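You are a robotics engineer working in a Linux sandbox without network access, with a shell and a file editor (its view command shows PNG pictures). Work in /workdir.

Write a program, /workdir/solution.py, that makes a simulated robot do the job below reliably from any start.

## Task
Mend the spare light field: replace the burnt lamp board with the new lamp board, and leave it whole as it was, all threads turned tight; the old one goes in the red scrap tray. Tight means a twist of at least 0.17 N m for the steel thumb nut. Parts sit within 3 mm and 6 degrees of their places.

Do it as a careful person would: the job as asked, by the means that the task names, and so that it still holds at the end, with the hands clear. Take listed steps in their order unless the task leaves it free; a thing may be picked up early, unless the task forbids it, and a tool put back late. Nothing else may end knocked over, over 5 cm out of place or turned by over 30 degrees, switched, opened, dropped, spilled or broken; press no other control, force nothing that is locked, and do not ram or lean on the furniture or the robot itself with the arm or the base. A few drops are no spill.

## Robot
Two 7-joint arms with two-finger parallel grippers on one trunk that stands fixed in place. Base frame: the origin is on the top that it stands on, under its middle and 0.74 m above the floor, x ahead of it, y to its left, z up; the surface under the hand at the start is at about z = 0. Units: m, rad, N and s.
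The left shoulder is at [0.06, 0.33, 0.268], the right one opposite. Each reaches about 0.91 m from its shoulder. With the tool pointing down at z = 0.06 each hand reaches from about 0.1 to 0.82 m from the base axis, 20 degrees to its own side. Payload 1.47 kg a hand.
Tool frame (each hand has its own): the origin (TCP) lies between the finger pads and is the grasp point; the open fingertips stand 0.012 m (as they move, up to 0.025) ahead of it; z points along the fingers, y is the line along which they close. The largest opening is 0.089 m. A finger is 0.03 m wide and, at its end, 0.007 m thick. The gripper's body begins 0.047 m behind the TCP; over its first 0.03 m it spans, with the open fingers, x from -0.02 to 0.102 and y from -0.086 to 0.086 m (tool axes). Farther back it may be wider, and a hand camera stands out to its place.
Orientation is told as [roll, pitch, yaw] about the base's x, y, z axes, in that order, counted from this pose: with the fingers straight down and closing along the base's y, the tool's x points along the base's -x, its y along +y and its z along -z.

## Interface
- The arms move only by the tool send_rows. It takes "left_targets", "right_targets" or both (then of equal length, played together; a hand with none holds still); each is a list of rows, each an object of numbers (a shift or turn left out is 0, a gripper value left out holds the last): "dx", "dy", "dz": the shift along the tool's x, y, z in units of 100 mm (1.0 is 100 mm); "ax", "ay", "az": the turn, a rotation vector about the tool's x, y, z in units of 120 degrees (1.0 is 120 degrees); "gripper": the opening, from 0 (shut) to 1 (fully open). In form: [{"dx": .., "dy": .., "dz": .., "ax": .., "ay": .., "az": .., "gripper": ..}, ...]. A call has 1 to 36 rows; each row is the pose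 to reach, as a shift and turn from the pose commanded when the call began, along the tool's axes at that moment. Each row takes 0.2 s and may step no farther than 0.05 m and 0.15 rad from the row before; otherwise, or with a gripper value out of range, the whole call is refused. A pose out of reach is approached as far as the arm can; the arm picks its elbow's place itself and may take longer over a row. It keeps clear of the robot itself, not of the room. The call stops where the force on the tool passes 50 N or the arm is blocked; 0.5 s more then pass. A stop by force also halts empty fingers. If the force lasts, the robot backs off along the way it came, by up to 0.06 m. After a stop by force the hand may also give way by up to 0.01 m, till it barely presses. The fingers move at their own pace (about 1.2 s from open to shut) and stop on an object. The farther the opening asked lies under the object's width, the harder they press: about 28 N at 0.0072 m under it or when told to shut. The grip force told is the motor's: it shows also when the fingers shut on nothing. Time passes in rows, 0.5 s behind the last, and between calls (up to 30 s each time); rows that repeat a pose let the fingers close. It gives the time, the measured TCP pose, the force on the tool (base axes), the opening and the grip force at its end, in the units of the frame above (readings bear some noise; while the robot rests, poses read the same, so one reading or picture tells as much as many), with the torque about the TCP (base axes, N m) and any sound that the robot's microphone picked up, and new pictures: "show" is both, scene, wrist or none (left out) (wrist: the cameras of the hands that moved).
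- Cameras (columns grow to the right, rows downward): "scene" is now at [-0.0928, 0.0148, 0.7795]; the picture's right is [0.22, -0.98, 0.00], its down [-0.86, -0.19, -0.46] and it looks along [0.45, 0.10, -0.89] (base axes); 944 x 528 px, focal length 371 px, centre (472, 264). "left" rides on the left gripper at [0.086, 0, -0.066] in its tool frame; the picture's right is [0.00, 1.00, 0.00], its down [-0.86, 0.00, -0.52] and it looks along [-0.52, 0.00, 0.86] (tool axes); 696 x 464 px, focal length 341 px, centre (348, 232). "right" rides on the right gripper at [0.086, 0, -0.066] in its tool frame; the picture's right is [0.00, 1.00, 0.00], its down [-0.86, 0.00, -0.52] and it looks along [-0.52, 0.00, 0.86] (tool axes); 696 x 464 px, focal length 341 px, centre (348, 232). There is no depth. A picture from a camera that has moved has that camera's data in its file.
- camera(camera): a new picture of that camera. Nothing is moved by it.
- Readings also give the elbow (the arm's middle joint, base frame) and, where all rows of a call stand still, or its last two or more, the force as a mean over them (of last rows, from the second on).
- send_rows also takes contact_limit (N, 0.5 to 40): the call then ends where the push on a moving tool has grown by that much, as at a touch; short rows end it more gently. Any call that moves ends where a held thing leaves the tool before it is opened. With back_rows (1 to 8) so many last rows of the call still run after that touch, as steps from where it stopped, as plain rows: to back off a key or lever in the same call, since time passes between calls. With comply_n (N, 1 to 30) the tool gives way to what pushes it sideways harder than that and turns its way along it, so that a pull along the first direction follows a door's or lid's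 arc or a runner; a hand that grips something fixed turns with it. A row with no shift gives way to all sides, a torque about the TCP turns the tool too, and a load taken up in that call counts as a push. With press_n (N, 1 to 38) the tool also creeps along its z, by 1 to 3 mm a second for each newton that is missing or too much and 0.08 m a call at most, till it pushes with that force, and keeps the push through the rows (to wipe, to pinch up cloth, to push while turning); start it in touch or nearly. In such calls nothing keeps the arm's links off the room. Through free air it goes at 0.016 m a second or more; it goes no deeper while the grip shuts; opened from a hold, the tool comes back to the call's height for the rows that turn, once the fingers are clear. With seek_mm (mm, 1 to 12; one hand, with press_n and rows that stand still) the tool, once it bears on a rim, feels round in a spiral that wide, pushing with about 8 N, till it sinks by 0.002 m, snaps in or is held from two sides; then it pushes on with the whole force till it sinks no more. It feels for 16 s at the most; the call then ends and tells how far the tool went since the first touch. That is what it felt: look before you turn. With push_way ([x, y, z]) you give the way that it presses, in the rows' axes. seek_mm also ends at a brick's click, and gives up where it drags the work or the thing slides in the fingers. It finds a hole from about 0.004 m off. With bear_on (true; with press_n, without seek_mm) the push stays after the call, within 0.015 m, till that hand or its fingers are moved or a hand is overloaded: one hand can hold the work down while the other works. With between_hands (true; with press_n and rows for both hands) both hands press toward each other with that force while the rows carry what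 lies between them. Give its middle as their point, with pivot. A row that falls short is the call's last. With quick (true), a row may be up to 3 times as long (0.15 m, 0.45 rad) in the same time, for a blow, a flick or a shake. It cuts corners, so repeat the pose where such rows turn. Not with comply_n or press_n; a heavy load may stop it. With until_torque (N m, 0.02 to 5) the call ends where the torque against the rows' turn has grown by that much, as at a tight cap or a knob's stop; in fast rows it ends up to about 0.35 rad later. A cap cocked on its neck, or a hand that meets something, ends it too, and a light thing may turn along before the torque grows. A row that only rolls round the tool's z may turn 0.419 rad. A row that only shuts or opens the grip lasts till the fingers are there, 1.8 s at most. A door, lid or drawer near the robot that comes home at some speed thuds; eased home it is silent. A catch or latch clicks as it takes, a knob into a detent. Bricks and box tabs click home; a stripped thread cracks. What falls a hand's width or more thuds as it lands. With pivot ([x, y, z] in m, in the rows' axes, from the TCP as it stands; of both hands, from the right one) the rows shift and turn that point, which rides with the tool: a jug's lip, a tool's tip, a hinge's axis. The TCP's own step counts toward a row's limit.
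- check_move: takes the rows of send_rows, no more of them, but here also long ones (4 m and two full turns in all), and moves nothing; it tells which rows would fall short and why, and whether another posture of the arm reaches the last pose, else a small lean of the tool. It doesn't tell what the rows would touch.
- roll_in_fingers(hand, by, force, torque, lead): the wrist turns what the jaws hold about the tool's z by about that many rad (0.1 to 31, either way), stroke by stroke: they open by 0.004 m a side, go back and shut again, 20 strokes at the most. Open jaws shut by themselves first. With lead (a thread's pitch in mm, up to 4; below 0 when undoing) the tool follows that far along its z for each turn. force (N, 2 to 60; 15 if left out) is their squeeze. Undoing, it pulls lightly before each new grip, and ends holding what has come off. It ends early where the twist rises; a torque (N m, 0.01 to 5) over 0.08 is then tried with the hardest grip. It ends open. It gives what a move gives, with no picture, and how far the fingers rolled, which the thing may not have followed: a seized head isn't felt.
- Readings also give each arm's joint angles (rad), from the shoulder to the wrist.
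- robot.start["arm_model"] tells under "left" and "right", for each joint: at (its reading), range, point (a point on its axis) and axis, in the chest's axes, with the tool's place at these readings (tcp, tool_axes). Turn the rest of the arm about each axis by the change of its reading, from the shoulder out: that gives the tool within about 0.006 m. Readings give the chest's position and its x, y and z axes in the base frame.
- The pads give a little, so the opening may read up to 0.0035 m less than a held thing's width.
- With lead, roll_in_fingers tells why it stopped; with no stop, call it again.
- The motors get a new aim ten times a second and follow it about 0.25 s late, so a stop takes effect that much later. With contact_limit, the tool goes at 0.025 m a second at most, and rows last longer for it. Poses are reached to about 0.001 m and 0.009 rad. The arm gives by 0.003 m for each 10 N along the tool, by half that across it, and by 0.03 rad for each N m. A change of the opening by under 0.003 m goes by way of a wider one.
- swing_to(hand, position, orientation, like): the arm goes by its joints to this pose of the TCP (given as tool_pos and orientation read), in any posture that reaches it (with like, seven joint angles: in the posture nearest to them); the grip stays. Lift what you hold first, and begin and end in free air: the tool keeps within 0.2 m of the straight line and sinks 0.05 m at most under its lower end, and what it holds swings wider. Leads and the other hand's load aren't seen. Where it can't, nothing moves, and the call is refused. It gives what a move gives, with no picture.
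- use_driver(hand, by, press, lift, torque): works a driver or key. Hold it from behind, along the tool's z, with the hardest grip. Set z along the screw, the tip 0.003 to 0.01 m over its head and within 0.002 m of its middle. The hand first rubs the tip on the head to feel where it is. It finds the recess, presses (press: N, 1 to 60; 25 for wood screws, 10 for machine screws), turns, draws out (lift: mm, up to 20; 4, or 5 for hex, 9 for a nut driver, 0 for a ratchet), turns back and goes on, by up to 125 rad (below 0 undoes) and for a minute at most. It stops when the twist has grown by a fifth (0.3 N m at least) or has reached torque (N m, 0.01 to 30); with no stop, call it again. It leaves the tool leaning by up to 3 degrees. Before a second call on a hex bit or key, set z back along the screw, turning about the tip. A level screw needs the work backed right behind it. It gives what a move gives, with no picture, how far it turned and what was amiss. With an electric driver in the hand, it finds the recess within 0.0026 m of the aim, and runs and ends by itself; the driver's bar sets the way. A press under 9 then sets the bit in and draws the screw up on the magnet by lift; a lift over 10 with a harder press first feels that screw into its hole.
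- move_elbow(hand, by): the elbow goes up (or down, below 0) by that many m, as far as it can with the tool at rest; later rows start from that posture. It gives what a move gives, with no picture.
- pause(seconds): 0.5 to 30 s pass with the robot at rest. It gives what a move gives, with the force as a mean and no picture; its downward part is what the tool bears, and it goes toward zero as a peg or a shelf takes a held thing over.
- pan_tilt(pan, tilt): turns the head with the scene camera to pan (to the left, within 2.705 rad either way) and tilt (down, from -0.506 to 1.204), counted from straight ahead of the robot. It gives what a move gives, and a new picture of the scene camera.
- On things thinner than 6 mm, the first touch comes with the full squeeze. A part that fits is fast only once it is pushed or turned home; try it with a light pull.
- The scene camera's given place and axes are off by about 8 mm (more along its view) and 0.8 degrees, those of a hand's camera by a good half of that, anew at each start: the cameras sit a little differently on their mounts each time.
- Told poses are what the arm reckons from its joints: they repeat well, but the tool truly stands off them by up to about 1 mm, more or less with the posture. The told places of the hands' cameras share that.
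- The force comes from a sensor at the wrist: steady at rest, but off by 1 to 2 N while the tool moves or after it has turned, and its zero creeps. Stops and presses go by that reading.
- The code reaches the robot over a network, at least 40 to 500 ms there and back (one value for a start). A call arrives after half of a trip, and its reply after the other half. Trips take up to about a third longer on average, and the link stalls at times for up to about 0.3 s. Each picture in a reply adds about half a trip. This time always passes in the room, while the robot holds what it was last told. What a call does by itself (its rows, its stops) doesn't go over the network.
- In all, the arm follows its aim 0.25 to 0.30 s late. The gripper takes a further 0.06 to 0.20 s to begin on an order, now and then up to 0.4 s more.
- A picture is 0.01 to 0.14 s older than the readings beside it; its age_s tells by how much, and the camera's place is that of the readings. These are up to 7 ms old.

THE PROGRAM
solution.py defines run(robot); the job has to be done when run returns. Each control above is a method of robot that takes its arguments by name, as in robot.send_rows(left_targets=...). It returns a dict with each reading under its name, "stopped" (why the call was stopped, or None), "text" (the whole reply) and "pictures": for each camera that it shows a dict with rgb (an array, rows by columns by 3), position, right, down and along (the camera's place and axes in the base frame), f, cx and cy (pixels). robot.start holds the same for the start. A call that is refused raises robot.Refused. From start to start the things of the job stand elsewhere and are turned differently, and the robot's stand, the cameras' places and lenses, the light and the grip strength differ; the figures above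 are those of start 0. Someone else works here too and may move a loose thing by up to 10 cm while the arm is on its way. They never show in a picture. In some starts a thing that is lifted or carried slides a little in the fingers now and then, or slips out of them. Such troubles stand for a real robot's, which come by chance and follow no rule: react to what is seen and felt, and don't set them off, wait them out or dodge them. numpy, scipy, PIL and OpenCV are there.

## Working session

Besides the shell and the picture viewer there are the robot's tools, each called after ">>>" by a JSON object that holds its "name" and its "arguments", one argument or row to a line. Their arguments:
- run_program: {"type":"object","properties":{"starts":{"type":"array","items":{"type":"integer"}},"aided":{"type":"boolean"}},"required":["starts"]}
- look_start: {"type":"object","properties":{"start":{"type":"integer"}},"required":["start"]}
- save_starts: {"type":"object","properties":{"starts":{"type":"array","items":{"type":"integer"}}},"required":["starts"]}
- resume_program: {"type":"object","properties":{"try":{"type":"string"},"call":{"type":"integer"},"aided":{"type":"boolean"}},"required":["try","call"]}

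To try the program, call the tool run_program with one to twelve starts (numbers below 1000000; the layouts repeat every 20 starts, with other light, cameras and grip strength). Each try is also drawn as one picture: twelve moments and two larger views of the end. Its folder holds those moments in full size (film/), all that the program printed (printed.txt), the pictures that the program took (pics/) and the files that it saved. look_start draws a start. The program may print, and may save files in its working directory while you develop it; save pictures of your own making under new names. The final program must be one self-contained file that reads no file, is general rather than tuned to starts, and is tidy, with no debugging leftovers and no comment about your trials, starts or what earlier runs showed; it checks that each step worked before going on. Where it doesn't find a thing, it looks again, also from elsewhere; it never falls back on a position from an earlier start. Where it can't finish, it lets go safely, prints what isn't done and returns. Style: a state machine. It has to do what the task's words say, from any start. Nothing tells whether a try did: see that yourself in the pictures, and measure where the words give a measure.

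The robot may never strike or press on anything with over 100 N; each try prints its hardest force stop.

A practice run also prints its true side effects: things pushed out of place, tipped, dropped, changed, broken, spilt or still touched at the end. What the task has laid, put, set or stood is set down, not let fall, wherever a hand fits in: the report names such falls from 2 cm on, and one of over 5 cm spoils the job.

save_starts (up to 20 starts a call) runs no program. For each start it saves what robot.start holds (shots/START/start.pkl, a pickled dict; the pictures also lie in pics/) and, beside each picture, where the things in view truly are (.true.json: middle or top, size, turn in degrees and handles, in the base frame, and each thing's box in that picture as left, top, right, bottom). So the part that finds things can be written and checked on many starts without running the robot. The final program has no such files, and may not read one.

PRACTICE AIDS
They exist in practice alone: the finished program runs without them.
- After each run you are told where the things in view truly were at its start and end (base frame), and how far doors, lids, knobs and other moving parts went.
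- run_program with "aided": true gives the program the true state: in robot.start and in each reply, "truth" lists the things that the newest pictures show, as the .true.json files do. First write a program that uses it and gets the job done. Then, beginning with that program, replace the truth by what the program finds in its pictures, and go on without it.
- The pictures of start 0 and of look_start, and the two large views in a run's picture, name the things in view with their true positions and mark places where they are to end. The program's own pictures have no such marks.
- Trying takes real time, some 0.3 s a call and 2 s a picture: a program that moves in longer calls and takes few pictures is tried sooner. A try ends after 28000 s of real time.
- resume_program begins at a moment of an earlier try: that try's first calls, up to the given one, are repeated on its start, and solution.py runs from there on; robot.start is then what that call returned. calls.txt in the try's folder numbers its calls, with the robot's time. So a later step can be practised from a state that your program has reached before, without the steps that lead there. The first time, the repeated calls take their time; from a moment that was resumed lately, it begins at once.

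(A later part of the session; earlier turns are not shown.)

```bash
cd /workdir && wc -l src/*.py dev/*.py && cat src/00_head.py src/10_geometry.py
```

```text
    27 src/00_head.py
   227 src/10_geometry.py
   395 src/20_vision.py
   166 src/30_hand.py
   399 src/40_bench.py
   285 src/50_job.py
    76 dev/base.py
     9 dev/build.py
    12 dev/crop.py
    19 dev/e1.py
    16 dev/e2.py
    53 dev/e3.py
    87 dev/e4.py
    38 dev/e5.py
   128 dev/e6.py
    13 dev/e7.py
    15 dev/e8.py
    12 dev/ed.py
    46 dev/lib.py
    11 dev/mont.py
     5 dev/show.py
    80 dev/spy.py
     1 dev/stop4.py
    22 dev/sum.py
    10 dev/t1.py
    30 dev/t2.py
    32 dev/t3.py
    28 dev/t4.py
    20 dev/t5.py
    24 dev/t6.py
     7 dev/v.py
  2293 total
"""Replace the burnt lamp board of the spare light field.

The left hand does the work and the right arm stays aside. Parts are found by fitting their outlines to the
pictures of the hand's camera: before each grasp, in the hand, and again after they are set down. Job, at the
end of the file, is the state machine.
"""
import copy
import math
from collections import Counter, namedtuple
from dataclasses import dataclass
from enum import Enum
from functools import cached_property, lru_cache, partial
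from itertools import product

import cv2
import numpy as np
from numpy.linalg import inv, norm
from scipy.spatial import ConvexHull
from scipy.spatial.transform import Rotation

MM = 0.001
SIDES = (-1, 1)


class Mishap(Exception):
    """A step went wrong; a new attempt may still succeed."""


# ---------------------------------------------------------------- poses (4 x 4 matrices)

UP = np.array([0.0, 0.0, 1.0])
ORIGIN = np.eye(4)
TOOL_DOWN = np.diag([-1.0, 1.0, -1.0])


def pose(at=(0, 0, 0), yaw=0.0, roll=0.0, pitch=0.0):
    T = np.eye(4)
    T[:3, :3] = Rotation.from_euler("xyz", [roll, pitch, yaw]).as_matrix()
    T[:3, 3] = at
    return T


def tool_pose(at, yaw=0.0, roll=0.0, pitch=0.0):
    """Pose of the tool from angles that count from fingers straight down."""
    T = pose(at, yaw, roll, pitch)
    T[:3, :3] = T[:3, :3] @ TOOL_DOWN
    return T


def tool_angles(T):
    """Yaw, roll and pitch of a tool pose."""
    roll, pitch, yaw = Rotation.from_matrix(T[:3, :3] @ TOOL_DOWN).as_euler("xyz")
    return np.array([yaw, roll, pitch])


def from_vector(v):
    """Pose from a shift and a rotation vector."""
    T = np.eye(4)
    T[:3, :3] = cv2.Rodrigues(np.asarray(v[3:6], float))[0]
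    T[:3, 3] = v[:3]
    return T


def to_vector(T):
    return np.r_[T[:3, 3], Rotation.from_matrix(T[:3, :3]).as_rotvec()]


def apply(T, points):
    return np.asarray(points) @ T[:3, :3].T + T[:3, 3]


def shifted(T, by):
    return pose(by) @ T


def raised(T, by):
    return shifted(T, UP * by)


def at_height(T, z):
    return raised(T, z - T[2, 3])


def yaw_of(T):
    return math.atan2(T[1, 0], T[0, 0])


def tilt_of(T):
    return math.acos(np.clip(T[2, 2], -1, 1))


def levelled(T):
    return pose(T[:3, 3], yaw_of(T))


def gap(A, B):
    """Level distance between two poses."""
    return norm(A[:2, 3] - B[:2, 3])


def wrap(angle, period=2 * math.pi):
    return (angle + period / 2) % period - period / 2


def facing(T, like):
    """T, or T given a half turn about its own z, whichever lies more like the other pose."""
    return T if T[:3, 0] @ like[:3, 0] >= 0 else T @ pose(yaw=math.pi)


# ---------------------------------------------------------------- shapes of the parts

class Solid:
    """A convex body, given by its corners in mm."""

    def __init__(self, corners):
        self.corners = np.array(corners, float) * MM
        planes = np.unique(ConvexHull(self.corners).equations.round(7), axis=0)
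        self.normals, self.offsets = planes[:, :3], planes[:, 3]

    def distance(self, points):
        """A lower bound of each point's distance, below zero inside."""
        return (points @ self.normals.T + self.offsets).max(axis=1)

    def crossing(self, origins, rays, shrink=0.0):
        """Where along each ray it enters and leaves; it misses if it leaves before it enters."""
        depth = origins @ self.normals.T + self.offsets + shrink
        slope = rays @ self.normals.T
        slope = np.where(np.abs(slope) < 1e-12, 1e-12, slope)
        t = -depth / slope
        return np.where(slope < 0, t, -np.inf).max(axis=1), np.where(slope > 0, t, np.inf).min(axis=1)


def rectangle(half_x, half_y, z, x=0.0, y=0.0):
    return [(x + a * half_x, y + b * half_y, z) for a, b in ((1, 1), (-1, 1), (-1, -1), (1, -1))]


def circle(radius, z, x=0.0, corners=24):
    return [(x + radius * math.cos(a), radius * math.sin(a), z) for a in np.arange(corners) * 2 * math.pi / corners]


def box(half_x, half_y, z0, z1, x=0.0, y=0.0):
    return Solid(rectangle(half_x, half_y, z0, x, y) + rectangle(half_x, half_y, z1, x, y))


def cylinder(radius, z0, z1, x=0.0):
    return Solid(circle(radius, z0, x, 12) + circle(radius, z1, x, 12))


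def patch(xs, ys, z):
    """Points at the given x and y, mirrored both ways."""
    return sorted({(a * x, b * y, z) for x in xs for y in ys for a in SIDES for b in SIDES})


def along_outlines(outlines, spacing):
    """Points along closed outlines and the direction of the outline at each."""
    points, tangents = [], []
    for outline in outlines:
        corners = np.array(outline, float)
        for a, b in zip(corners, np.roll(corners, -1, axis=0)):
            count = max(1, round(norm(b - a) / spacing))
            points += [a + (b - a) * (i + 0.5) / count for i in range(count)]
            tangents += [(b - a) / norm(b - a)] * count
    return np.reshape(points, (-1, 3)) * MM, np.reshape(tangents, (-1, 3))


class Shape:
    """Body and looks of a part, given in mm: x is its long axis, z = 0 its underside.

    paint lists surface points by colour; rolls are the turns about x in which it can come to lie.
    """

    def __init__(self, solids, outlines, paint, rolls=(0,), spacing=4.0):
        self.solids, self.rolls = solids, rolls
        self.corners = np.vstack([solid.corners for solid in solids])
        self.half = np.abs(self.corners[:, :2]).max(axis=0)
        self.height = self.corners[:, 2].max()
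        self.points, self.tangents = along_outlines(outlines, spacing)
        self.surface = np.vstack([self.corners, self.points])
        self.spots = np.array([point for points in paint.values() for point in points], float) * MM
        self.colours = np.array([COLOURS.index(colour) for colour, points in paint.items() for _ in points])
        self.few = np.random.default_rng(0).permutation(len(self.points))[:90]
        self.points_shown = self.shown_from_bearings(self.points[self.few])
        self.spots_shown = self.shown_from_bearings(self.spots)

    def hides(self, points, eye):
        """Which points this body hides from the eye, all in its own frame."""
        hidden = np.zeros(len(points), bool)
        for solid in self.solids:
            enter, leave = solid.crossing(eye, points - eye, shrink=0.15 * MM)
            hidden |= (enter < leave) & (enter < 1) & (leave > 0)
        return hidden

    def shown_from_bearings(self, points):
        return np.array([~self.hides(points, 0.25 * bearing) for bearing in BEARINGS])

    def distance(self, points, T):
        local = apply(inv(T), points)
        return np.min([solid.distance(local) for solid in self.solids], axis=0)

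    def middle(self, T):
        return apply(T, UP * self.height / 2)

    def lowest(self, T):
        return apply(T, self.corners)[:, 2].min()

    def highest(self, T):
        return apply(T, self.corners)[:, 2].max()


def bearings(count):
    """Directions spread evenly over the sphere."""
    z = 1 - (np.arange(count) + 0.5) * 2 / count
    angle = np.arange(count) * math.pi * (3 - math.sqrt(5))
    return np.c_[np.sqrt(1 - z * z) * np.cos(angle), np.sqrt(1 - z * z) * np.sin(angle), z]


def rib(side):
    return Solid([(x, side * y, z) for x in (-51, 51) for y, z in ((41, 0), (52, 0), (52, 20), (47, 20))])


def lamp_board(paint):
    leds = [rectangle(2.5, 2.5, 4.3, x, y) for x, y, _ in patch((0, 18, 36), (0, 22), 0) if x or y]
    return Shape([box(45, 31, 0, 3), box(11, 7, 3, 18)],
                 [rectangle(45, 31, 3), rectangle(45, 31, 0), rectangle(11, 7, 18), rectangle(11, 7, 3)] + leds,
                 dict(paint, dark=patch((0, 4, 8), (2,), 18), pale=patch((0, 12, 24, 38), (0, 12, 25), 0)),
                 rolls=(0, math.pi))


COLOURS = ("wood", "red", "blue", "white", "pale", "dark", "yellow")
BEARINGS = bearings(200)
KIT = Shape([box(280, 140, 0, 9)], [rectangle(280, 140, 9)],
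            {"blue": patch((110, 190, 270), (20, 80, 130), 9)}, spacing=10)
TRAY = Shape([box(61, 46, 0, 4)] + [box(2, 50, 0, 21, x=63 * s) for s in SIDES]
             + [box(65, 2, 0, 21, y=48 * s) for s in SIDES],
             [rectangle(65, 50, 21)], {"red": patch((0, 30, 58), (48,), 21) + patch((63,), (0, 24), 21)})
HOUSING = Shape([box(82, 54, 0, 4), box(54, 43, 4, 8)] + [box(13, 52, 4, 32, x=67 * s) for s in SIDES]
                + [box(54, 4.5, 4, 32, y=47.5 * s) for s in SIDES] + [cylinder(3, 32, 53, 68 * s) for s in SIDES],
                [rectangle(80, 52, 32), rectangle(54, 43, 32)] + [circle(2, 53, 68 * s, 12) for s in SIDES]
                + [[(x, y, 42), (x, y, 52)] for x, y, _ in patch((68,), (3,), 0)],
                {"wood": patch((0, 30), (47,), 32) + patch((60, 75), (20, 45), 32)})
PANE = Shape([box(80, 52, 0, 3), box(15, 66, 0, 3)] + [box(15, 3, 3, 16, y=63 * s) for s in SIDES],
             [[(s * x, s * y, 3) for s in SIDES for x, y in ((80, 52), (15, 52), (15, 60), (-15, 60), (-15, 52), (-80, 52))],
              rectangle(80, 52, 0)]
             + [rectangle(15, 3, 16, y=63 * s) for s in SIDES] + [circle(3.85, 3, 68 * s, 12) for s in SIDES],
             {"white": patch((25, 55, 78.5), (15, 35, 50.5), 3) + patch((0, 9), (63,), 16)})
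FRAME = Shape([box(14.5, 52, 0, 6, x=65.5 * s) for s in SIDES] + [rib(s) for s in SIDES],
              [rectangle(14.5, 52, 6, x=65.5 * s) for s in SIDES] + [rectangle(51, 2.5, 20, y=49.5 * s) for s in SIDES]
              + [circle(3.85, 6, 68 * s, 12) for s in SIDES] + [rectangle(80, 52, 0), rectangle(51, 41, 0)],
              {"wood": patch((57, 75), (18, 46), 6) + patch((0, 22, 44), (49.5,), 20)})
NUT = Shape([cylinder(6.8, 0, 4), cylinder(12.4, 4, 14)],
            [circle(12.4, 14), circle(12.4, 4), circle(6.8, 0, corners=12)] + [circle(3.25, z, corners=12) for z in (0, 14)],
            {"pale": circle(9.5, 4, corners=12) + circle(7.7, 14, corners=12)}, rolls=(0, math.pi / 2, math.pi))
NEW_BOARD = lamp_board({"white": patch((9, 27, 42), (12, 27), 3), "yellow": patch((0, 18, 36), (22,), 4.3)})
BURNT_BOARD = lamp_board({"white": patch((9, 27, 42), (28,), 3) + patch((42.5,), (12,), 3)})
```

```bash
cd /workdir && cat src/20_vision.py
```

```text
def finger_reach(opening):
    """How far the fingertips stand ahead of the TCP; the fingers swing on links."""
    return math.sqrt(0.055 ** 2 - (opening / 2 - 0.009) ** 2) - 0.030


def finger_solids(opening):
    """The fingers and their links in the tool frame."""
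    y, tip = opening / 2 / MM, finger_reach(opening) / MM
    solids = []
    for s in SIDES:
        solids += [box(15, 3.5, tip - 20, tip, y=s * (y + 3.5)),
                   box(16, 6, tip - 62, tip - 20, y=s * (y + 6)),
                   Solid(rectangle(19, 9, tip - 46, y=s * (y + 14)) + rectangle(19, 22, tip - 75, y=s * (y + 24)))]
    return solids


# ---------------------------------------------------------------- pictures

KIT_BLUE = 0.06         # (blue - red) / (red + green + blue) of the kit board in white light


def camera_pose(picture):
    T = np.eye(4)
    T[:3] = np.column_stack([picture[key] for key in ("right", "down", "along", "position")])
    return T


class View:
    """One picture with its camera's pose. A hand camera sits at lens in the frame of the tool."""

    def __init__(self, picture, tool=None, lens=None, opening=None, kit_blue=KIT_BLUE):
        self.image = cv2.GaussianBlur(picture["rgb"].astype(np.float32), (0, 0), 0.7)
        self.f, self.centre = picture["f"], np.array([picture["cx"], picture["cy"]]) - 0.5
        self.told = self.camera = camera_pose(picture) if tool is None else tool @ lens
        self.tool, self.opening, self.kit_blue = tool, opening, kit_blue
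        self.clear = np.ones(self.image.shape[:2], bool)

    def mounted(self, mount, margin=4):
        """Correct the camera's pose by how it sits on its mount, and mask the fingers."""
        self.camera = self.told @ mount
        mask = np.zeros(self.image.shape[:2], np.uint8)
        for solid in finger_solids(self.opening):
            pixels = self.project(apply(self.tool, solid.corners))
            cv2.fillConvexPoly(mask, cv2.convexHull(pixels.round().astype(np.int32)), 1)
        self.clear = cv2.dilate(mask, np.ones((2 * margin + 1,) * 2, np.uint8)) == 0
        return self

    def without(self, bodies):
        """A copy in which the outlines of these (shape, pose) pairs are masked as well."""
        mask = np.zeros(self.clear.shape, np.uint8)
        for shape, T in bodies:
            shown = self.sees(apply(T, shape.points), bodies)
            ends = shape.points[shown, None] + 2 * MM * shape.tangents[shown, None] * [[-1], [1]]
            cv2.polylines(mask, list(self.project(apply(T, ends)).round().astype(np.int32)), False, 1, 4)
        other = copy.copy(self)
        other.clear = self.clear & (mask == 0)
        return other

    def project(self, points, camera=None):
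        camera = self.camera if camera is None else camera
        local = (points - camera[:3, 3]) @ camera[:3, :3]
        return local[..., :2] / np.maximum(local[..., 2:], 0.01) * self.f + self.centre

    def on_level(self, pixels, z):
        """Where the rays through these pixels meet the level z."""
        rays = np.c_[(pixels - self.centre) / self.f, np.ones(len(pixels))] @ self.camera[:3, :3].T
        return self.camera[:3, 3] + rays * ((z - self.camera[2, 3]) / np.minimum(rays[:, 2:], -0.05))

    def cells(self, pixels):
        """Rows and columns of pixels, and whether each is in the picture and not behind a finger."""
        height, width = self.clear.shape
        columns, rows = np.rint(pixels[..., 0]).astype(int), np.rint(pixels[..., 1]).astype(int)
        inside = (columns > 2) & (columns < width - 3) & (rows > 2) & (rows < height - 3)
        rows, columns = rows * inside, columns * inside
        return rows, columns, inside & self.clear[rows, columns]

    def sees(self, points, bodies):
        """Which points show, given the (shape, pose) pairs that may hide them."""
        shown = self.cells(self.project(points))[2]
        for shape, T in bodies:
            shown &= ~shape.hides(apply(inv(T), points), apply(inv(T), self.camera[:3, 3]))
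        return shown

    @cached_property
    def blueness(self):
        return (self.image[..., 2] - self.image[..., 0]) / (self.image.sum(axis=2) + 1)

    @cached_property
    def colour_masks(self):
        """One mask for each of COLOURS."""
        red, green, _ = self.image.transpose(2, 0, 1)
        light = self.image.mean(axis=2)
        light = light / np.median(light[self.clear])
        cool = self.blueness - self.kit_blue + KIT_BLUE
        warm = cool < -0.085
        masks = {"wood": warm & (green > 0.56 * red) & (light > 0.25), "red": warm & (green < 0.56 * red),
                 "yellow": warm & (green > 0.7 * red), "blue": cool > 0.035, "dark": light < 0.75,
                 "white": (np.abs(cool) < 0.03) & (light > 0.7),
                 "pale": (np.abs(cool) < 0.043) & (self.edge_distances.min(axis=0) > 1.5)}
        return np.array([masks[colour] for colour in COLOURS])

    @cached_property
    def edge_distances(self):
        """For each of eight directions, every pixel's distance to the nearest edge that runs that way."""
        level = cv2.GaussianBlur(np.log(self.image + 35), (0, 0), 0.6) * 1000
        dx, dy = cv2.Sobel(level, cv2.CV_32F, 1, 0), cv2.Sobel(level, cv2.CV_32F, 0, 1)
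        channel = (dx * dx + dy * dy).argmax(axis=2)[..., None]
        dx, dy = (np.take_along_axis(d, channel, axis=2)[..., 0] for d in (dx, dy))
        edges = (cv2.Canny(dx.astype(np.int16), dy.astype(np.int16), 130, 240, L2gradient=True) > 0) & self.clear
        course = np.arctan2(dx, -dy)
        return np.array([cv2.distanceTransform(
            np.uint8(~(edges & (np.abs(wrap(course - k * math.pi / 8, math.pi)) < 0.4))), cv2.DIST_L2, 3)
            for k in range(8)]).clip(0, 1000)

    @cached_property
    def faintest(self):
        """The least contrast that counts as an edge, given the picture's grain."""
        grain = norm(np.diff(self.image, axis=1), axis=2) / (norm(self.image[:, 1:], axis=2) + 60)
        return max(0.017, 3.5 * np.median(grain))

    def edges_near(self, pixels, normals, span):
        """Offset along each normal to the likeliest edge within span pixels; NaN where there is none."""
        steps = np.arange(-span - 1, span + 1.01, 0.5)
        line = pixels[:, None] + steps[None, :, None] * normals[:, None]
        left, middle, right = (cv2.remap(self.image, np.float32(line + side * normals[:, None, ::-1] * [1, -1]), None,
                                         cv2.INTER_CUBIC, borderMode=cv2.BORDER_REPLICATE) for side in (-1, 0, 1))
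        profile = (left + middle + right) / 3
        slope = norm(profile[:, 2:] - profile[:, :-2], axis=2)
        before, here, after = slope[:, :-2], slope[:, 1:-1], slope[:, 2:]
        offsets = steps[2:-2] + 0.25 * (before - after) / np.minimum(before - 2 * here + after, -1e-6)
        contrast = here / (norm(profile[:, 2:-2], axis=2) + 60)
        aligned = norm(right - left, axis=2)[:, 2:-2] < here
        peak = (here >= before) & (here > after) & (contrast > self.faintest) & aligned
        merit = peak * np.sqrt(np.minimum(contrast, 0.1)) * np.exp(-(steps[2:-2] / span) ** 2)
        best = merit.argmax(axis=1)
        return np.where(peak.any(axis=1), offsets[np.arange(len(best)), best], np.nan)


def match_edges(view, shape, T, others, span):
    """Pair the shape's visible edge points with edges in the picture.

    Gives their indices, their pixels, the normals there and the offsets of the edges found.
    """
    points = apply(T, shape.points)
    index = np.flatnonzero(view.sees(points, [(shape, T)] + list(others)))
    pixels = view.project(points[index])
    if not len(index):
        return index, pixels, pixels, np.zeros(0)
    along = view.project(points[index] + 0.1 * MM * shape.tangents[index] @ T[:3, :3].T) - pixels
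    along /= norm(along, axis=1, keepdims=True) + 1e-12
    normals = along[:, ::-1] * [1, -1]
    return index, pixels, normals, view.edges_near(pixels, normals, span)


def uncrowded(pixels, normals):
    """Which edge points to keep: of edges that run so close that they blur, only the one listed first."""
    between = pixels[None] - pixels[:, None]
    across = np.abs((between * normals[:, None]).sum(axis=2))
    beside = (across > 0.4) & (across < 3) & (norm(between, axis=2) < 9) & (np.abs(normals @ normals.T) > 0.985)
    return ~np.tril(beside).any(axis=1)


def robust_solve(errors, x, spread, scale):
    """Parameters x that make the pixel errors small, outliers aside; spread is their prior about zero."""
    for _ in range(3):
        e = errors(x)
        J = np.column_stack([(errors(x + step) - e) / 1e-6 for step in np.eye(len(x)) * 1e-6])
        weight = np.maximum(1 - (e / scale) ** 2, 0) ** 2
        x = x - np.linalg.solve(J.T * weight @ J + np.diag(spread ** -2.0), J.T @ (weight * e) + x / spread ** 2)
    return x


def edge_targets(view, shape, T, others, span):
    """Points of the shape, and the lines in the picture on which they should lie."""
    index, pixels, normals, offsets = match_edges(view, shape, T, others, span)
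    keep = np.isfinite(offsets)
    if span < 3:
        keep &= uncrowded(pixels, normals)
    return shape.points[index[keep]], normals[keep], ((pixels * normals).sum(axis=1) + offsets)[keep]


def fit(shape, T, views, spread, others=(), pivot=ORIGIN, spans=(5, 3, 2, 2)):
    """Settle a pose on the edges in the views.

    spread tells how far it may be off along and about the axes of the pivot, a pose in the part's own frame.
    """
    before, after = T @ pivot, inv(pivot)
    x = np.zeros(6)
    for span in spans:
        targets = [edge_targets(view, shape, before @ from_vector(x) @ after, others, span) for view in views]

        def errors(v):
            moved = before @ from_vector(v) @ after
            return np.concatenate([(view.project(apply(moved, points)) * normals).sum(axis=1) - lines
                                   for view, (points, normals, lines) in zip(views, targets)])

        x = robust_solve(errors, x, np.asarray(spread, float), 1.2 * span if span > 2 else 1.5)
    return before @ from_vector(x) @ after


def fit_mount(shape, T, views, mount, others, spans=(7, 5, 3, 2, 2, 2)):
    """Refine how the camera sits on its mount together with the pose of a part that lies flat."""
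    spread = np.array([0.01, 0.01, 1e-5, 1e-3, 1e-3, 0.1] + [0.006] * 3 + [0.012] * 3)
    x = np.r_[np.zeros(6), to_vector(mount)]
    for span in spans:
        targets = [edge_targets(view.mounted(from_vector(x[6:])), shape, T @ from_vector(x[:6]), others, span)
                   for view in views]

        def errors(v):
            moved, seat = T @ from_vector(v[:6]), from_vector(v[6:])
            return np.concatenate([(view.project(apply(moved, points), view.told @ seat) * normals).sum(axis=1) - lines
                                   for view, (points, normals, lines) in zip(views, targets)])

        x = robust_solve(errors, x, spread, 1.2 * span if span > 2 else 1.5)
    return T @ from_vector(x[:6]), from_vector(x[6:])


def agreement(shape, T, views, others=()):
    """From 0 to 1, how well the edges and colours in the views bear out that the part lies at T.

    Edges must be found in both directions of a picture, so that a long straight line passes for nothing.
    """
    found, expected, colours = 0, 0, []
    for view in views:
        _, pixels, normals, offsets = match_edges(view, shape, T, others, 2)
        keep = uncrowded(pixels, normals)
        normals, hits = normals[keep], np.exp(-(np.nan_to_num(offsets[keep], nan=9) / 1.2) ** 2)
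        shares = np.linalg.eigvals(np.linalg.solve(normals.T @ normals + 0.2 * np.eye(2), normals.T * hits @ normals))
        found, expected = found + len(hits) * np.abs(shares).min(), expected + len(hits)
        spots = apply(T, shape.spots)
        rows, columns, _ = view.cells(view.project(spots))
        colours.append(view.colour_masks[shape.colours, rows, columns][view.sees(spots, [(shape, T)] + list(others))])
    colours = np.concatenate(colours)
    return found / max(expected, 0.25 * len(shape.points)) * (0.5 + 0.5 * (colours.sum() + 0.5) / (len(colours) + 1))


# ---------------------------------------------------------------- searching for a part

FLAT = (0.01, 0.01, 0.0004, 0.002, 0.002, 0.2)      # freedom of a part that lies on a known level
FREE = (0.01, 0.01, 0.01, 0.2, 0.2, 0.2)
RANDOM = np.random.default_rng(0)


def likeness(shape, poses, views, slack=None):
    """A quick score for many poses at once: by colours and, given a slack in m, also by edges."""
    total = 0
    for view in views:
        local = (inv(view.camera) @ poses).astype(np.float32)
        turn, at = local[:, :3, :3].transpose(0, 2, 1), local[:, None, :3, 3]
        bearing = ((turn @ -local[:, :3, 3:])[..., 0] @ BEARINGS.T.astype(np.float32)).argmax(axis=1)

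        def pixels_of(points):
            seen = points.astype(np.float32) @ turn + at
            return seen[..., :2] / np.maximum(seen[..., 2:], 0.01) * view.f + view.centre.astype(np.float32)

        def share(values, clear, shown):
            return ((np.where(clear, values, 0.4) * shown).sum(axis=1) + 0.4) / (shown.sum(axis=1) + 1)

        rows, columns, clear = view.cells(pixels_of(shape.spots))
        total = total + 0.4 * share(view.colour_masks[shape.colours, rows, columns], clear, shape.spots_shown[bearing])
        if slack:
            pixels = pixels_of(shape.points[shape.few])
            along = pixels_of(shape.points[shape.few] + MM * shape.tangents[shape.few]) - pixels
            course = np.rint(np.arctan2(along[..., 1], along[..., 0]) * 8 / math.pi).astype(int) % 8
            rows, columns, clear = view.cells(pixels)
            miss = view.edge_distances[course, rows, columns] / (1 + slack * view.f / np.maximum(at[..., 2], 0.05))
            total = total + share(np.maximum(1 - miss, 0), clear, shape.points_shown[bearing])
    return total / len(views)


def likeliest(shape, poses, views, count, slack=None):
    """The best of the poses, in order."""
    scores = np.concatenate([likeness(shape, poses[i:i + 4000], views, slack) for i in range(0, len(poses), 4000)])
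    return poses[np.argsort(-scores, kind="stable")[:count]]


def distinct(poses, cell):
    """The first pose in each cell of position and heading."""
    heading = np.arctan2(poses[:, 1, 0], poses[:, 0, 0]) % math.pi
    keys = np.c_[poses[:, :2, 3] / cell, heading / 0.5, poses[:, 2, 2] + 0.5]
    return poses[np.sort(np.unique(np.floor(keys), axis=0, return_index=True)[1])]


def jitters(spread, count, pivot):
    """Random small changes of pose about the pivot; the first is no change."""
    steps = RANDOM.normal(size=(count, 6)) * spread
    steps[0] = 0
    poses = np.tile(np.eye(4), (count, 1, 1))
    poses[:, :3, :3], poses[:, :3, 3] = Rotation.from_rotvec(steps[:, 3:]).as_matrix(), steps[:, :3]
    return pivot @ poses @ inv(pivot)


def climb(shape, poses, views, spread, pivot=ORIGIN):
    """Improve each pose by ever smaller random steps, dropping the poorer ones on the way."""
    for scale in (1, 0.8, 0.6, 0.45, 0.35, 0.25, 0.18, 0.12):
        count = max(30, 1500 // len(poses))
        trials = poses[:, None] @ jitters(np.array(spread) * scale, count, pivot)
        scores = likeness(shape, trials.reshape(-1, 4, 4), views, MM + 2 * spread[0] * scale).reshape(-1, count)
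        poses = trials[np.arange(len(poses)), scores.argmax(axis=1)][np.argsort(-scores.max(axis=1))]
        poses = poses[:max(8, int(0.7 * len(poses)))]
    return poses


def ranked_fits(shape, poses, views, spread, others, pivot=ORIGIN):
    """Fit each pose; gives (pose, agreement) pairs, the best first."""
    fitted = [fit(shape, from_vector(to_vector(T)), views, spread, others, pivot) for T in poses]
    return sorted(((T, agreement(shape, T, views, others)) for T in fitted), key=lambda found: -found[1])


def refine(shape, T, views, spread, others=(), pivot=ORIGIN):
    """The pose within about the spread of T that agrees best with the views, and its agreement."""
    poses = likeliest(shape, T @ jitters(spread, 4000, pivot), views, 24, spread[0])
    poses = climb(shape, poses, views, np.array(spread) / 3, pivot)
    return max(ranked_fits(shape, [T, *poses[:3]], views, spread, others, pivot),
               key=lambda found: found[1] - 0.005 * norm(to_vector(inv(T @ pivot) @ found[0] @ pivot) / spread) ** 2)


def calibrate(shape, T, views, others):
    """From views around a part that lies flat near T: its pose, and how the camera sits on its mount."""
    mount = ORIGIN
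    for _ in range(2):
        seen = [refine(shape, T, [view.mounted(mount)], (0.005,) * 3 + (0.015, 0.015, 0.03))[0] for view in views]
        slopes = np.vstack([np.c_[np.eye(3)[:, :2], -view.camera[:3, :3]] for view in views])
        x = np.linalg.lstsq(slopes, np.concatenate([S[:3, 3] - T[:3, 3] for S in seen]), rcond=None)[0]
        T, mount = fit_mount(shape, shifted(T, (x[0], x[1], 0)), views, mount @ pose(x[2:]), others)
    return T, mount


class Relief:
    """Height of the table and the given bodies, widened by a margin, on a grid around the robot."""
    CELL, HALF = 0.002, 450

    def __init__(self, bodies, margin=0.0):
        self.grid = np.zeros((2 * self.HALF,) * 2, np.float32)
        blocks = [apply(T, solid.corners) for shape, T in bodies for solid in shape.solids]
        for corners in sorted(blocks, key=lambda corners: corners[:, 2].max()):
            cv2.fillConvexPoly(self.grid, cv2.convexHull(self.index(corners)), float(corners[:, 2].max()))
        self.grid = cv2.dilate(self.grid, np.ones((1 + 2 * round(margin / self.CELL),) * 2, np.uint8))

    def index(self, points):
        return (np.rint(points[..., :2] / self.CELL) + self.HALF).clip(0, 2 * self.HALF - 1).astype(np.int32)

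    def under(self, points):
        index = self.index(points)
        return self.grid[index[..., 1], index[..., 0]]


def strewn(shape, centre, half, roll, relief, count):
    """Random poses within centre +- half that rest on the relief, rolled about x; half of them lean."""
    lean = RANDOM.normal(size=(count, 3)) * [0.35, 0.35, 0] * (RANDOM.random((count, 1)) < 0.5) * (relief is not None)
    angles = np.c_[np.full(count, roll), RANDOM.uniform(-math.pi, math.pi, count)]
    poses = np.tile(np.eye(4, dtype=np.float32), (count, 1, 1))
    poses[:, :3, :3] = Rotation.from_rotvec(lean).as_matrix() @ Rotation.from_euler("xz", angles).as_matrix()
    poses[:, :2, 3] = centre[:2] + RANDOM.uniform(-1, 1, (count, 2)) * half
    if relief is not None:
        feet = np.vstack([shape.points[shape.few[:24]], shape.corners[shape.corners[:, 2] == 0][::2]])
        feet = feet.astype(np.float32) @ poses[:, :3, :3].transpose(0, 2, 1) + poses[:, None, :3, 3]
        poses[:, 2, 3] = (relief.under(feet) - feet[..., 2]).max(axis=1)
    return poses


def clearance(shape, T, bodies):
    """The least distance between a part and the bodies."""
    return min([np.inf] + [min(other.distance(apply(T, shape.surface), P).min(),
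                               shape.distance(apply(P, other.surface), T).min()) for other, P in bodies])


def rests(shape, T, bodies, slack):
    """Whether a part can lie so: touching the table or a body, sunk into neither, and not where its like is."""
    points = apply(T, shape.surface)
    sunk = min([shape.lowest(T)] + [other.distance(points, P).min() for other, P in bodies]) < -slack
    afloat = min(shape.lowest(T), clearance(shape, T, bodies)) > slack
    likes = [other.middle(P) for other, P in bodies if np.allclose(other.half, shape.half)]
    return not sunk and not afloat and all(norm(like - shape.middle(T)) > 0.012 for like in likes)


def search(shape, views, centre, half, bodies, roll=0.0, level=None):
    """Look for a part within centre +- half, flat at a given level or else resting on the bodies.

    Gives (pose, agreement) pairs, the best first.
    """
    count = int(np.clip(np.prod(half) * 2e6, 40000, 160000))
    poses = strewn(shape, centre, half, roll, Relief(bodies) if level is None else None, count)
    step, turn = 0.001 + 0.07 * min(shape.half[0], 0.05), min(0.25, 0.005 / shape.half[0])
    spread = (step, step, step, turn, turn, turn)
    if level is not None:
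        poses[:, 2, 3], spread = level, (step, step, 0, 0, 0, turn)
    poses = likeliest(shape, likeliest(shape, poses, views, 16000), views, 4000, 2.5 * step)
    poses = distinct(climb(shape, distinct(poses, 3 * step)[:160], views, spread), step).astype(float)
    if level is not None:
        return ranked_fits(shape, poses[:4], views, FLAT, bodies)
    fits = ranked_fits(shape, poses[:8], views, FREE, bodies)
    return [(T, score) for T, score in fits if rests(shape, T, bodies, 5 * MM)]
```

```bash
cd /workdir && cat src/30_hand.py
```

```text
# ---------------------------------------------------------------- the working hand

FULL_OPENING = 0.089
NUT_WIDTH, NUT_OPENING = 0.024, 0.036
NUT_FLAT = math.pi / 6                      # turn from one flat of a nut to the next
STROKE = 10 * NUT_FLAT                      # how far the wrist turns a nut with one grip
THREAD_LEAD = MM / (2 * math.pi)            # rise of a nut for each rad
WORK_YAW = math.pi / 2


def lean_and_yaw(T):
    """A tool's orientation as a turn about the vertical and then a lean, given as a rotation vector."""
    axis = np.cross(-UP, T[:3, 2])
    lean = axis / max(norm(axis), 1e-9) * math.atan2(norm(axis), -T[2, 2])
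    return lean, yaw_of(cv2.Rodrigues(-lean)[0] @ T[:3, :3] @ TOOL_DOWN)


@lru_cache(maxsize=None)
def hand_points(opening):
    """Points on the fingers, the gripper, its camera and the wrist, in the tool frame."""
    y, tip = opening / 2 / MM, finger_reach(opening) / MM
    fingers = [rectangle(15, half, tip - back, y=s * (y + half))
               for s in SIDES for back, half in ((0, 3.5), (5, 3.5), (10, 7), (20, 7), (32, 7))]
    body = [rectangle(20, y + 25, tip - 46), rectangle(20, 55 + 0.7 * y, -50)]
    body += [rectangle(45, 25, z, x=65) for z in (-47, -95)] + [circle(58, z) for z in (-110, -170, -230, -290)]
    return np.vstack([along_outlines(fingers, 3)[0], along_outlines(body, 10)[0]])


def row(change, opening=None):
    """One row of send_rows from a change of pose in the tool frame."""
    values = to_vector(change) / np.repeat([0.1, 2 * math.pi / 3], 3)
    entries = dict(zip(("dx", "dy", "dz", "ax", "ay", "az"), values.tolist()))
    return entries if opening is None else dict(entries, gripper=opening / FULL_OPENING)


class Hand:
    """The left hand: its latest readings, its moves and its camera. tool is where it is, aim where it was sent."""

    def __init__(self, robot):
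        self.robot = robot
        self.shoulder = robot.start["arm_model"]["left"]["point"][0]
        self.mount, self.kit_blue = ORIGIN, KIT_BLUE
        self.held_width = None
        self.note(robot.start)
        self.aim = self.tool
        self.lens = inv(self.tool) @ camera_pose(robot.start["pictures"]["left"])

    def note(self, reply):
        roll, pitch, yaw = reply["left_orientation"]
        self.tool = tool_pose(reply["left_tool_pos"], yaw, roll, pitch)
        self.joints = reply["left_joint angles"]
        wound = self.middle_yaw(self.tool) + self.joints[6]
        self.yaw = wound + wrap(lean_and_yaw(self.tool)[1] - wound)
        self.width = reply["left_grip_width"]
        self.twist = reply["left_torque"][2]
        self.pictures = reply.get("pictures")

    def middle_yaw(self, T):
        """The tool's yaw near T with the wrist in the middle of its range."""
        return math.pi + math.atan2(T[1, 3] - self.shoulder[1], T[0, 3] - self.shoulder[0])

    def is_at(self, T, distance, angle):
        error = to_vector(inv(self.tool) @ T)
        return norm(error[:3]) < distance and norm(error[3:]) < angle

    def is_contorted(self):
        """Whether the arm, which picks its elbow's place itself, has wound its upper arm far round."""
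        return abs(self.joints[2]) > 1.3

    def send(self, steps, **options):
        """Play (tool pose, opening) pairs as rows; gives the reason why they were stopped, if they were."""
        reply = self.robot.send_rows(left_targets=[row(inv(self.aim) @ T, opening) for T, opening in steps], **options)
        self.note(reply)
        self.aim = steps[-1][0] if not reply["stopped"] and self.is_at(steps[-1][0], 0.004, 0.03) else self.tool
        if self.held_width and ("left the tool" in str(reply["stopped"]) or self.width < 0.4 * self.held_width):
            self.held_width = None
            raise Mishap("the part slipped out of the fingers")
        return reply["stopped"]

    def way(self, T, stride, turn=0.13):
        """Tool poses on the straight way to T, turning the way round that the wrist allows."""
        (lean, yaw), (lean_now, yaw_now), middle = lean_and_yaw(T), lean_and_yaw(self.aim), self.middle_yaw(T)
        start = np.r_[self.aim[:3, 3], lean_now, self.yaw + wrap(yaw_now - self.yaw)]
        change = np.r_[T[:3, 3], lean, middle + wrap(yaw - middle)] - start
        if abs(wrap(change[6])) < 0.2:
            change[6] = wrap(change[6])
        count = max(1, math.ceil(norm(change[:3]) / stride), math.ceil(norm(change[3:]) / turn))
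        states = start + np.outer(np.arange(1, count + 1) / count, change)
        return [from_vector(state[:6]) @ tool_pose((0, 0, 0), state[6]) for state in states]

    def follow(self, T, stride, opening=None, **options):
        poses = self.way(T, stride)
        for first in range(0, len(poses), 36):
            stopped = self.send([(P, opening) for P in poses[first:first + 36]], **options)
            if self.aim is self.tool:
                return stopped
        return None

    def reaches(self, T):
        rows = [row(inv(self.aim) @ P) for P in self.way(T, 0.1, 0.5)]
        return "fall short" not in self.robot.check_move(left_targets=rows)["text"]

    def move(self, T, opening=None):
        """Go straight to T through free air, as far as the arm can."""
        stopped = self.follow(T, 0.025 if self.held_width else 0.04, opening)
        if stopped:
            raise Mishap(f"a move was {stopped}")

    def settle(self, T, run_up=6 * MM):
        """Come down to T as exactly as the arm can, in three stages that each take out what the last one missed."""
        for height in (run_up, run_up / 2, 0):
            self.move(raised(T, height))
            if not self.is_at(raised(T, height), 3 * MM, 0.03):
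                raise Mishap("the arm fell short of a pose")
            self.aim = self.aim @ from_vector(0.6 * to_vector(inv(self.aim) @ self.tool))

    def feel(self, T, stride=2 * MM, limit=3.0):
        """Go slowly toward T; tells whether something stopped the hand on the way."""
        return self.follow(T, stride, contact_limit=limit) is not None

    def straighten(self, T):
        """Swing to T with the elbow up."""
        yaw, roll, pitch = tool_angles(T).tolist()
        middle = self.middle_yaw(T)
        self.note(self.robot.swing_to(hand="left", position=T[:3, 3].tolist(), orientation=[roll, pitch, yaw],
                                      like=[math.pi - middle, -0.4, 0.0, 2.2, 0.0, 1.3, yaw - middle]))
        self.aim = self.tool

    def open(self, opening):
        self.held_width = None
        for _ in range(3):
            self.send([(self.aim, opening)] * 2)
            if self.width > opening - 3 * MM:
                return

    def close(self, width):
        """Shut the fingers on something that should be about this wide."""
        self.send([(self.aim, 0)] * 2)
        if abs(self.width - width) > 3.5 * MM:
            raise Mishap("the fingers did not close on the part")
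        self.held_width = self.width

    def stroke(self, start, turn, heights, hold=False, **options):
        """Grip a nut with the tool at start, and turn it about the vertical, following the thread.

        The TCP stays between the two heights. Unless told to hold, the fingers then open and turn back.
        Tells whether the stroke was cut short.
        """
        def at(yaw, turned):
            return at_height(start @ pose(yaw=-yaw), np.clip(start[2, 3] + THREAD_LEAD * turned, *heights))

        steps = [(at(yaw, yaw), 0) for yaw in np.linspace(0, turn, 14)]
        if not hold:
            steps += [(at(yaw, turn), NUT_OPENING) for yaw in np.linspace(turn, 0, 14)]
        return self.send(steps, **options) is not None or self.aim is self.tool

    def sighting(self, point, distance, yaw, pitch):
        """The tool pose from which the camera sees a point at this distance, clear of the fingers."""
        T = tool_pose((0, 0, 0), yaw, pitch=pitch)
        return shifted(T, point - apply(T @ self.lens, np.array([0, -0.2, 1]) * distance))

    def look(self):
        self.send([(self.aim, None)], show="wrist")
        return View(self.pictures["left"], self.tool, self.lens, self.width, self.kit_blue).mounted(self.mount)
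```

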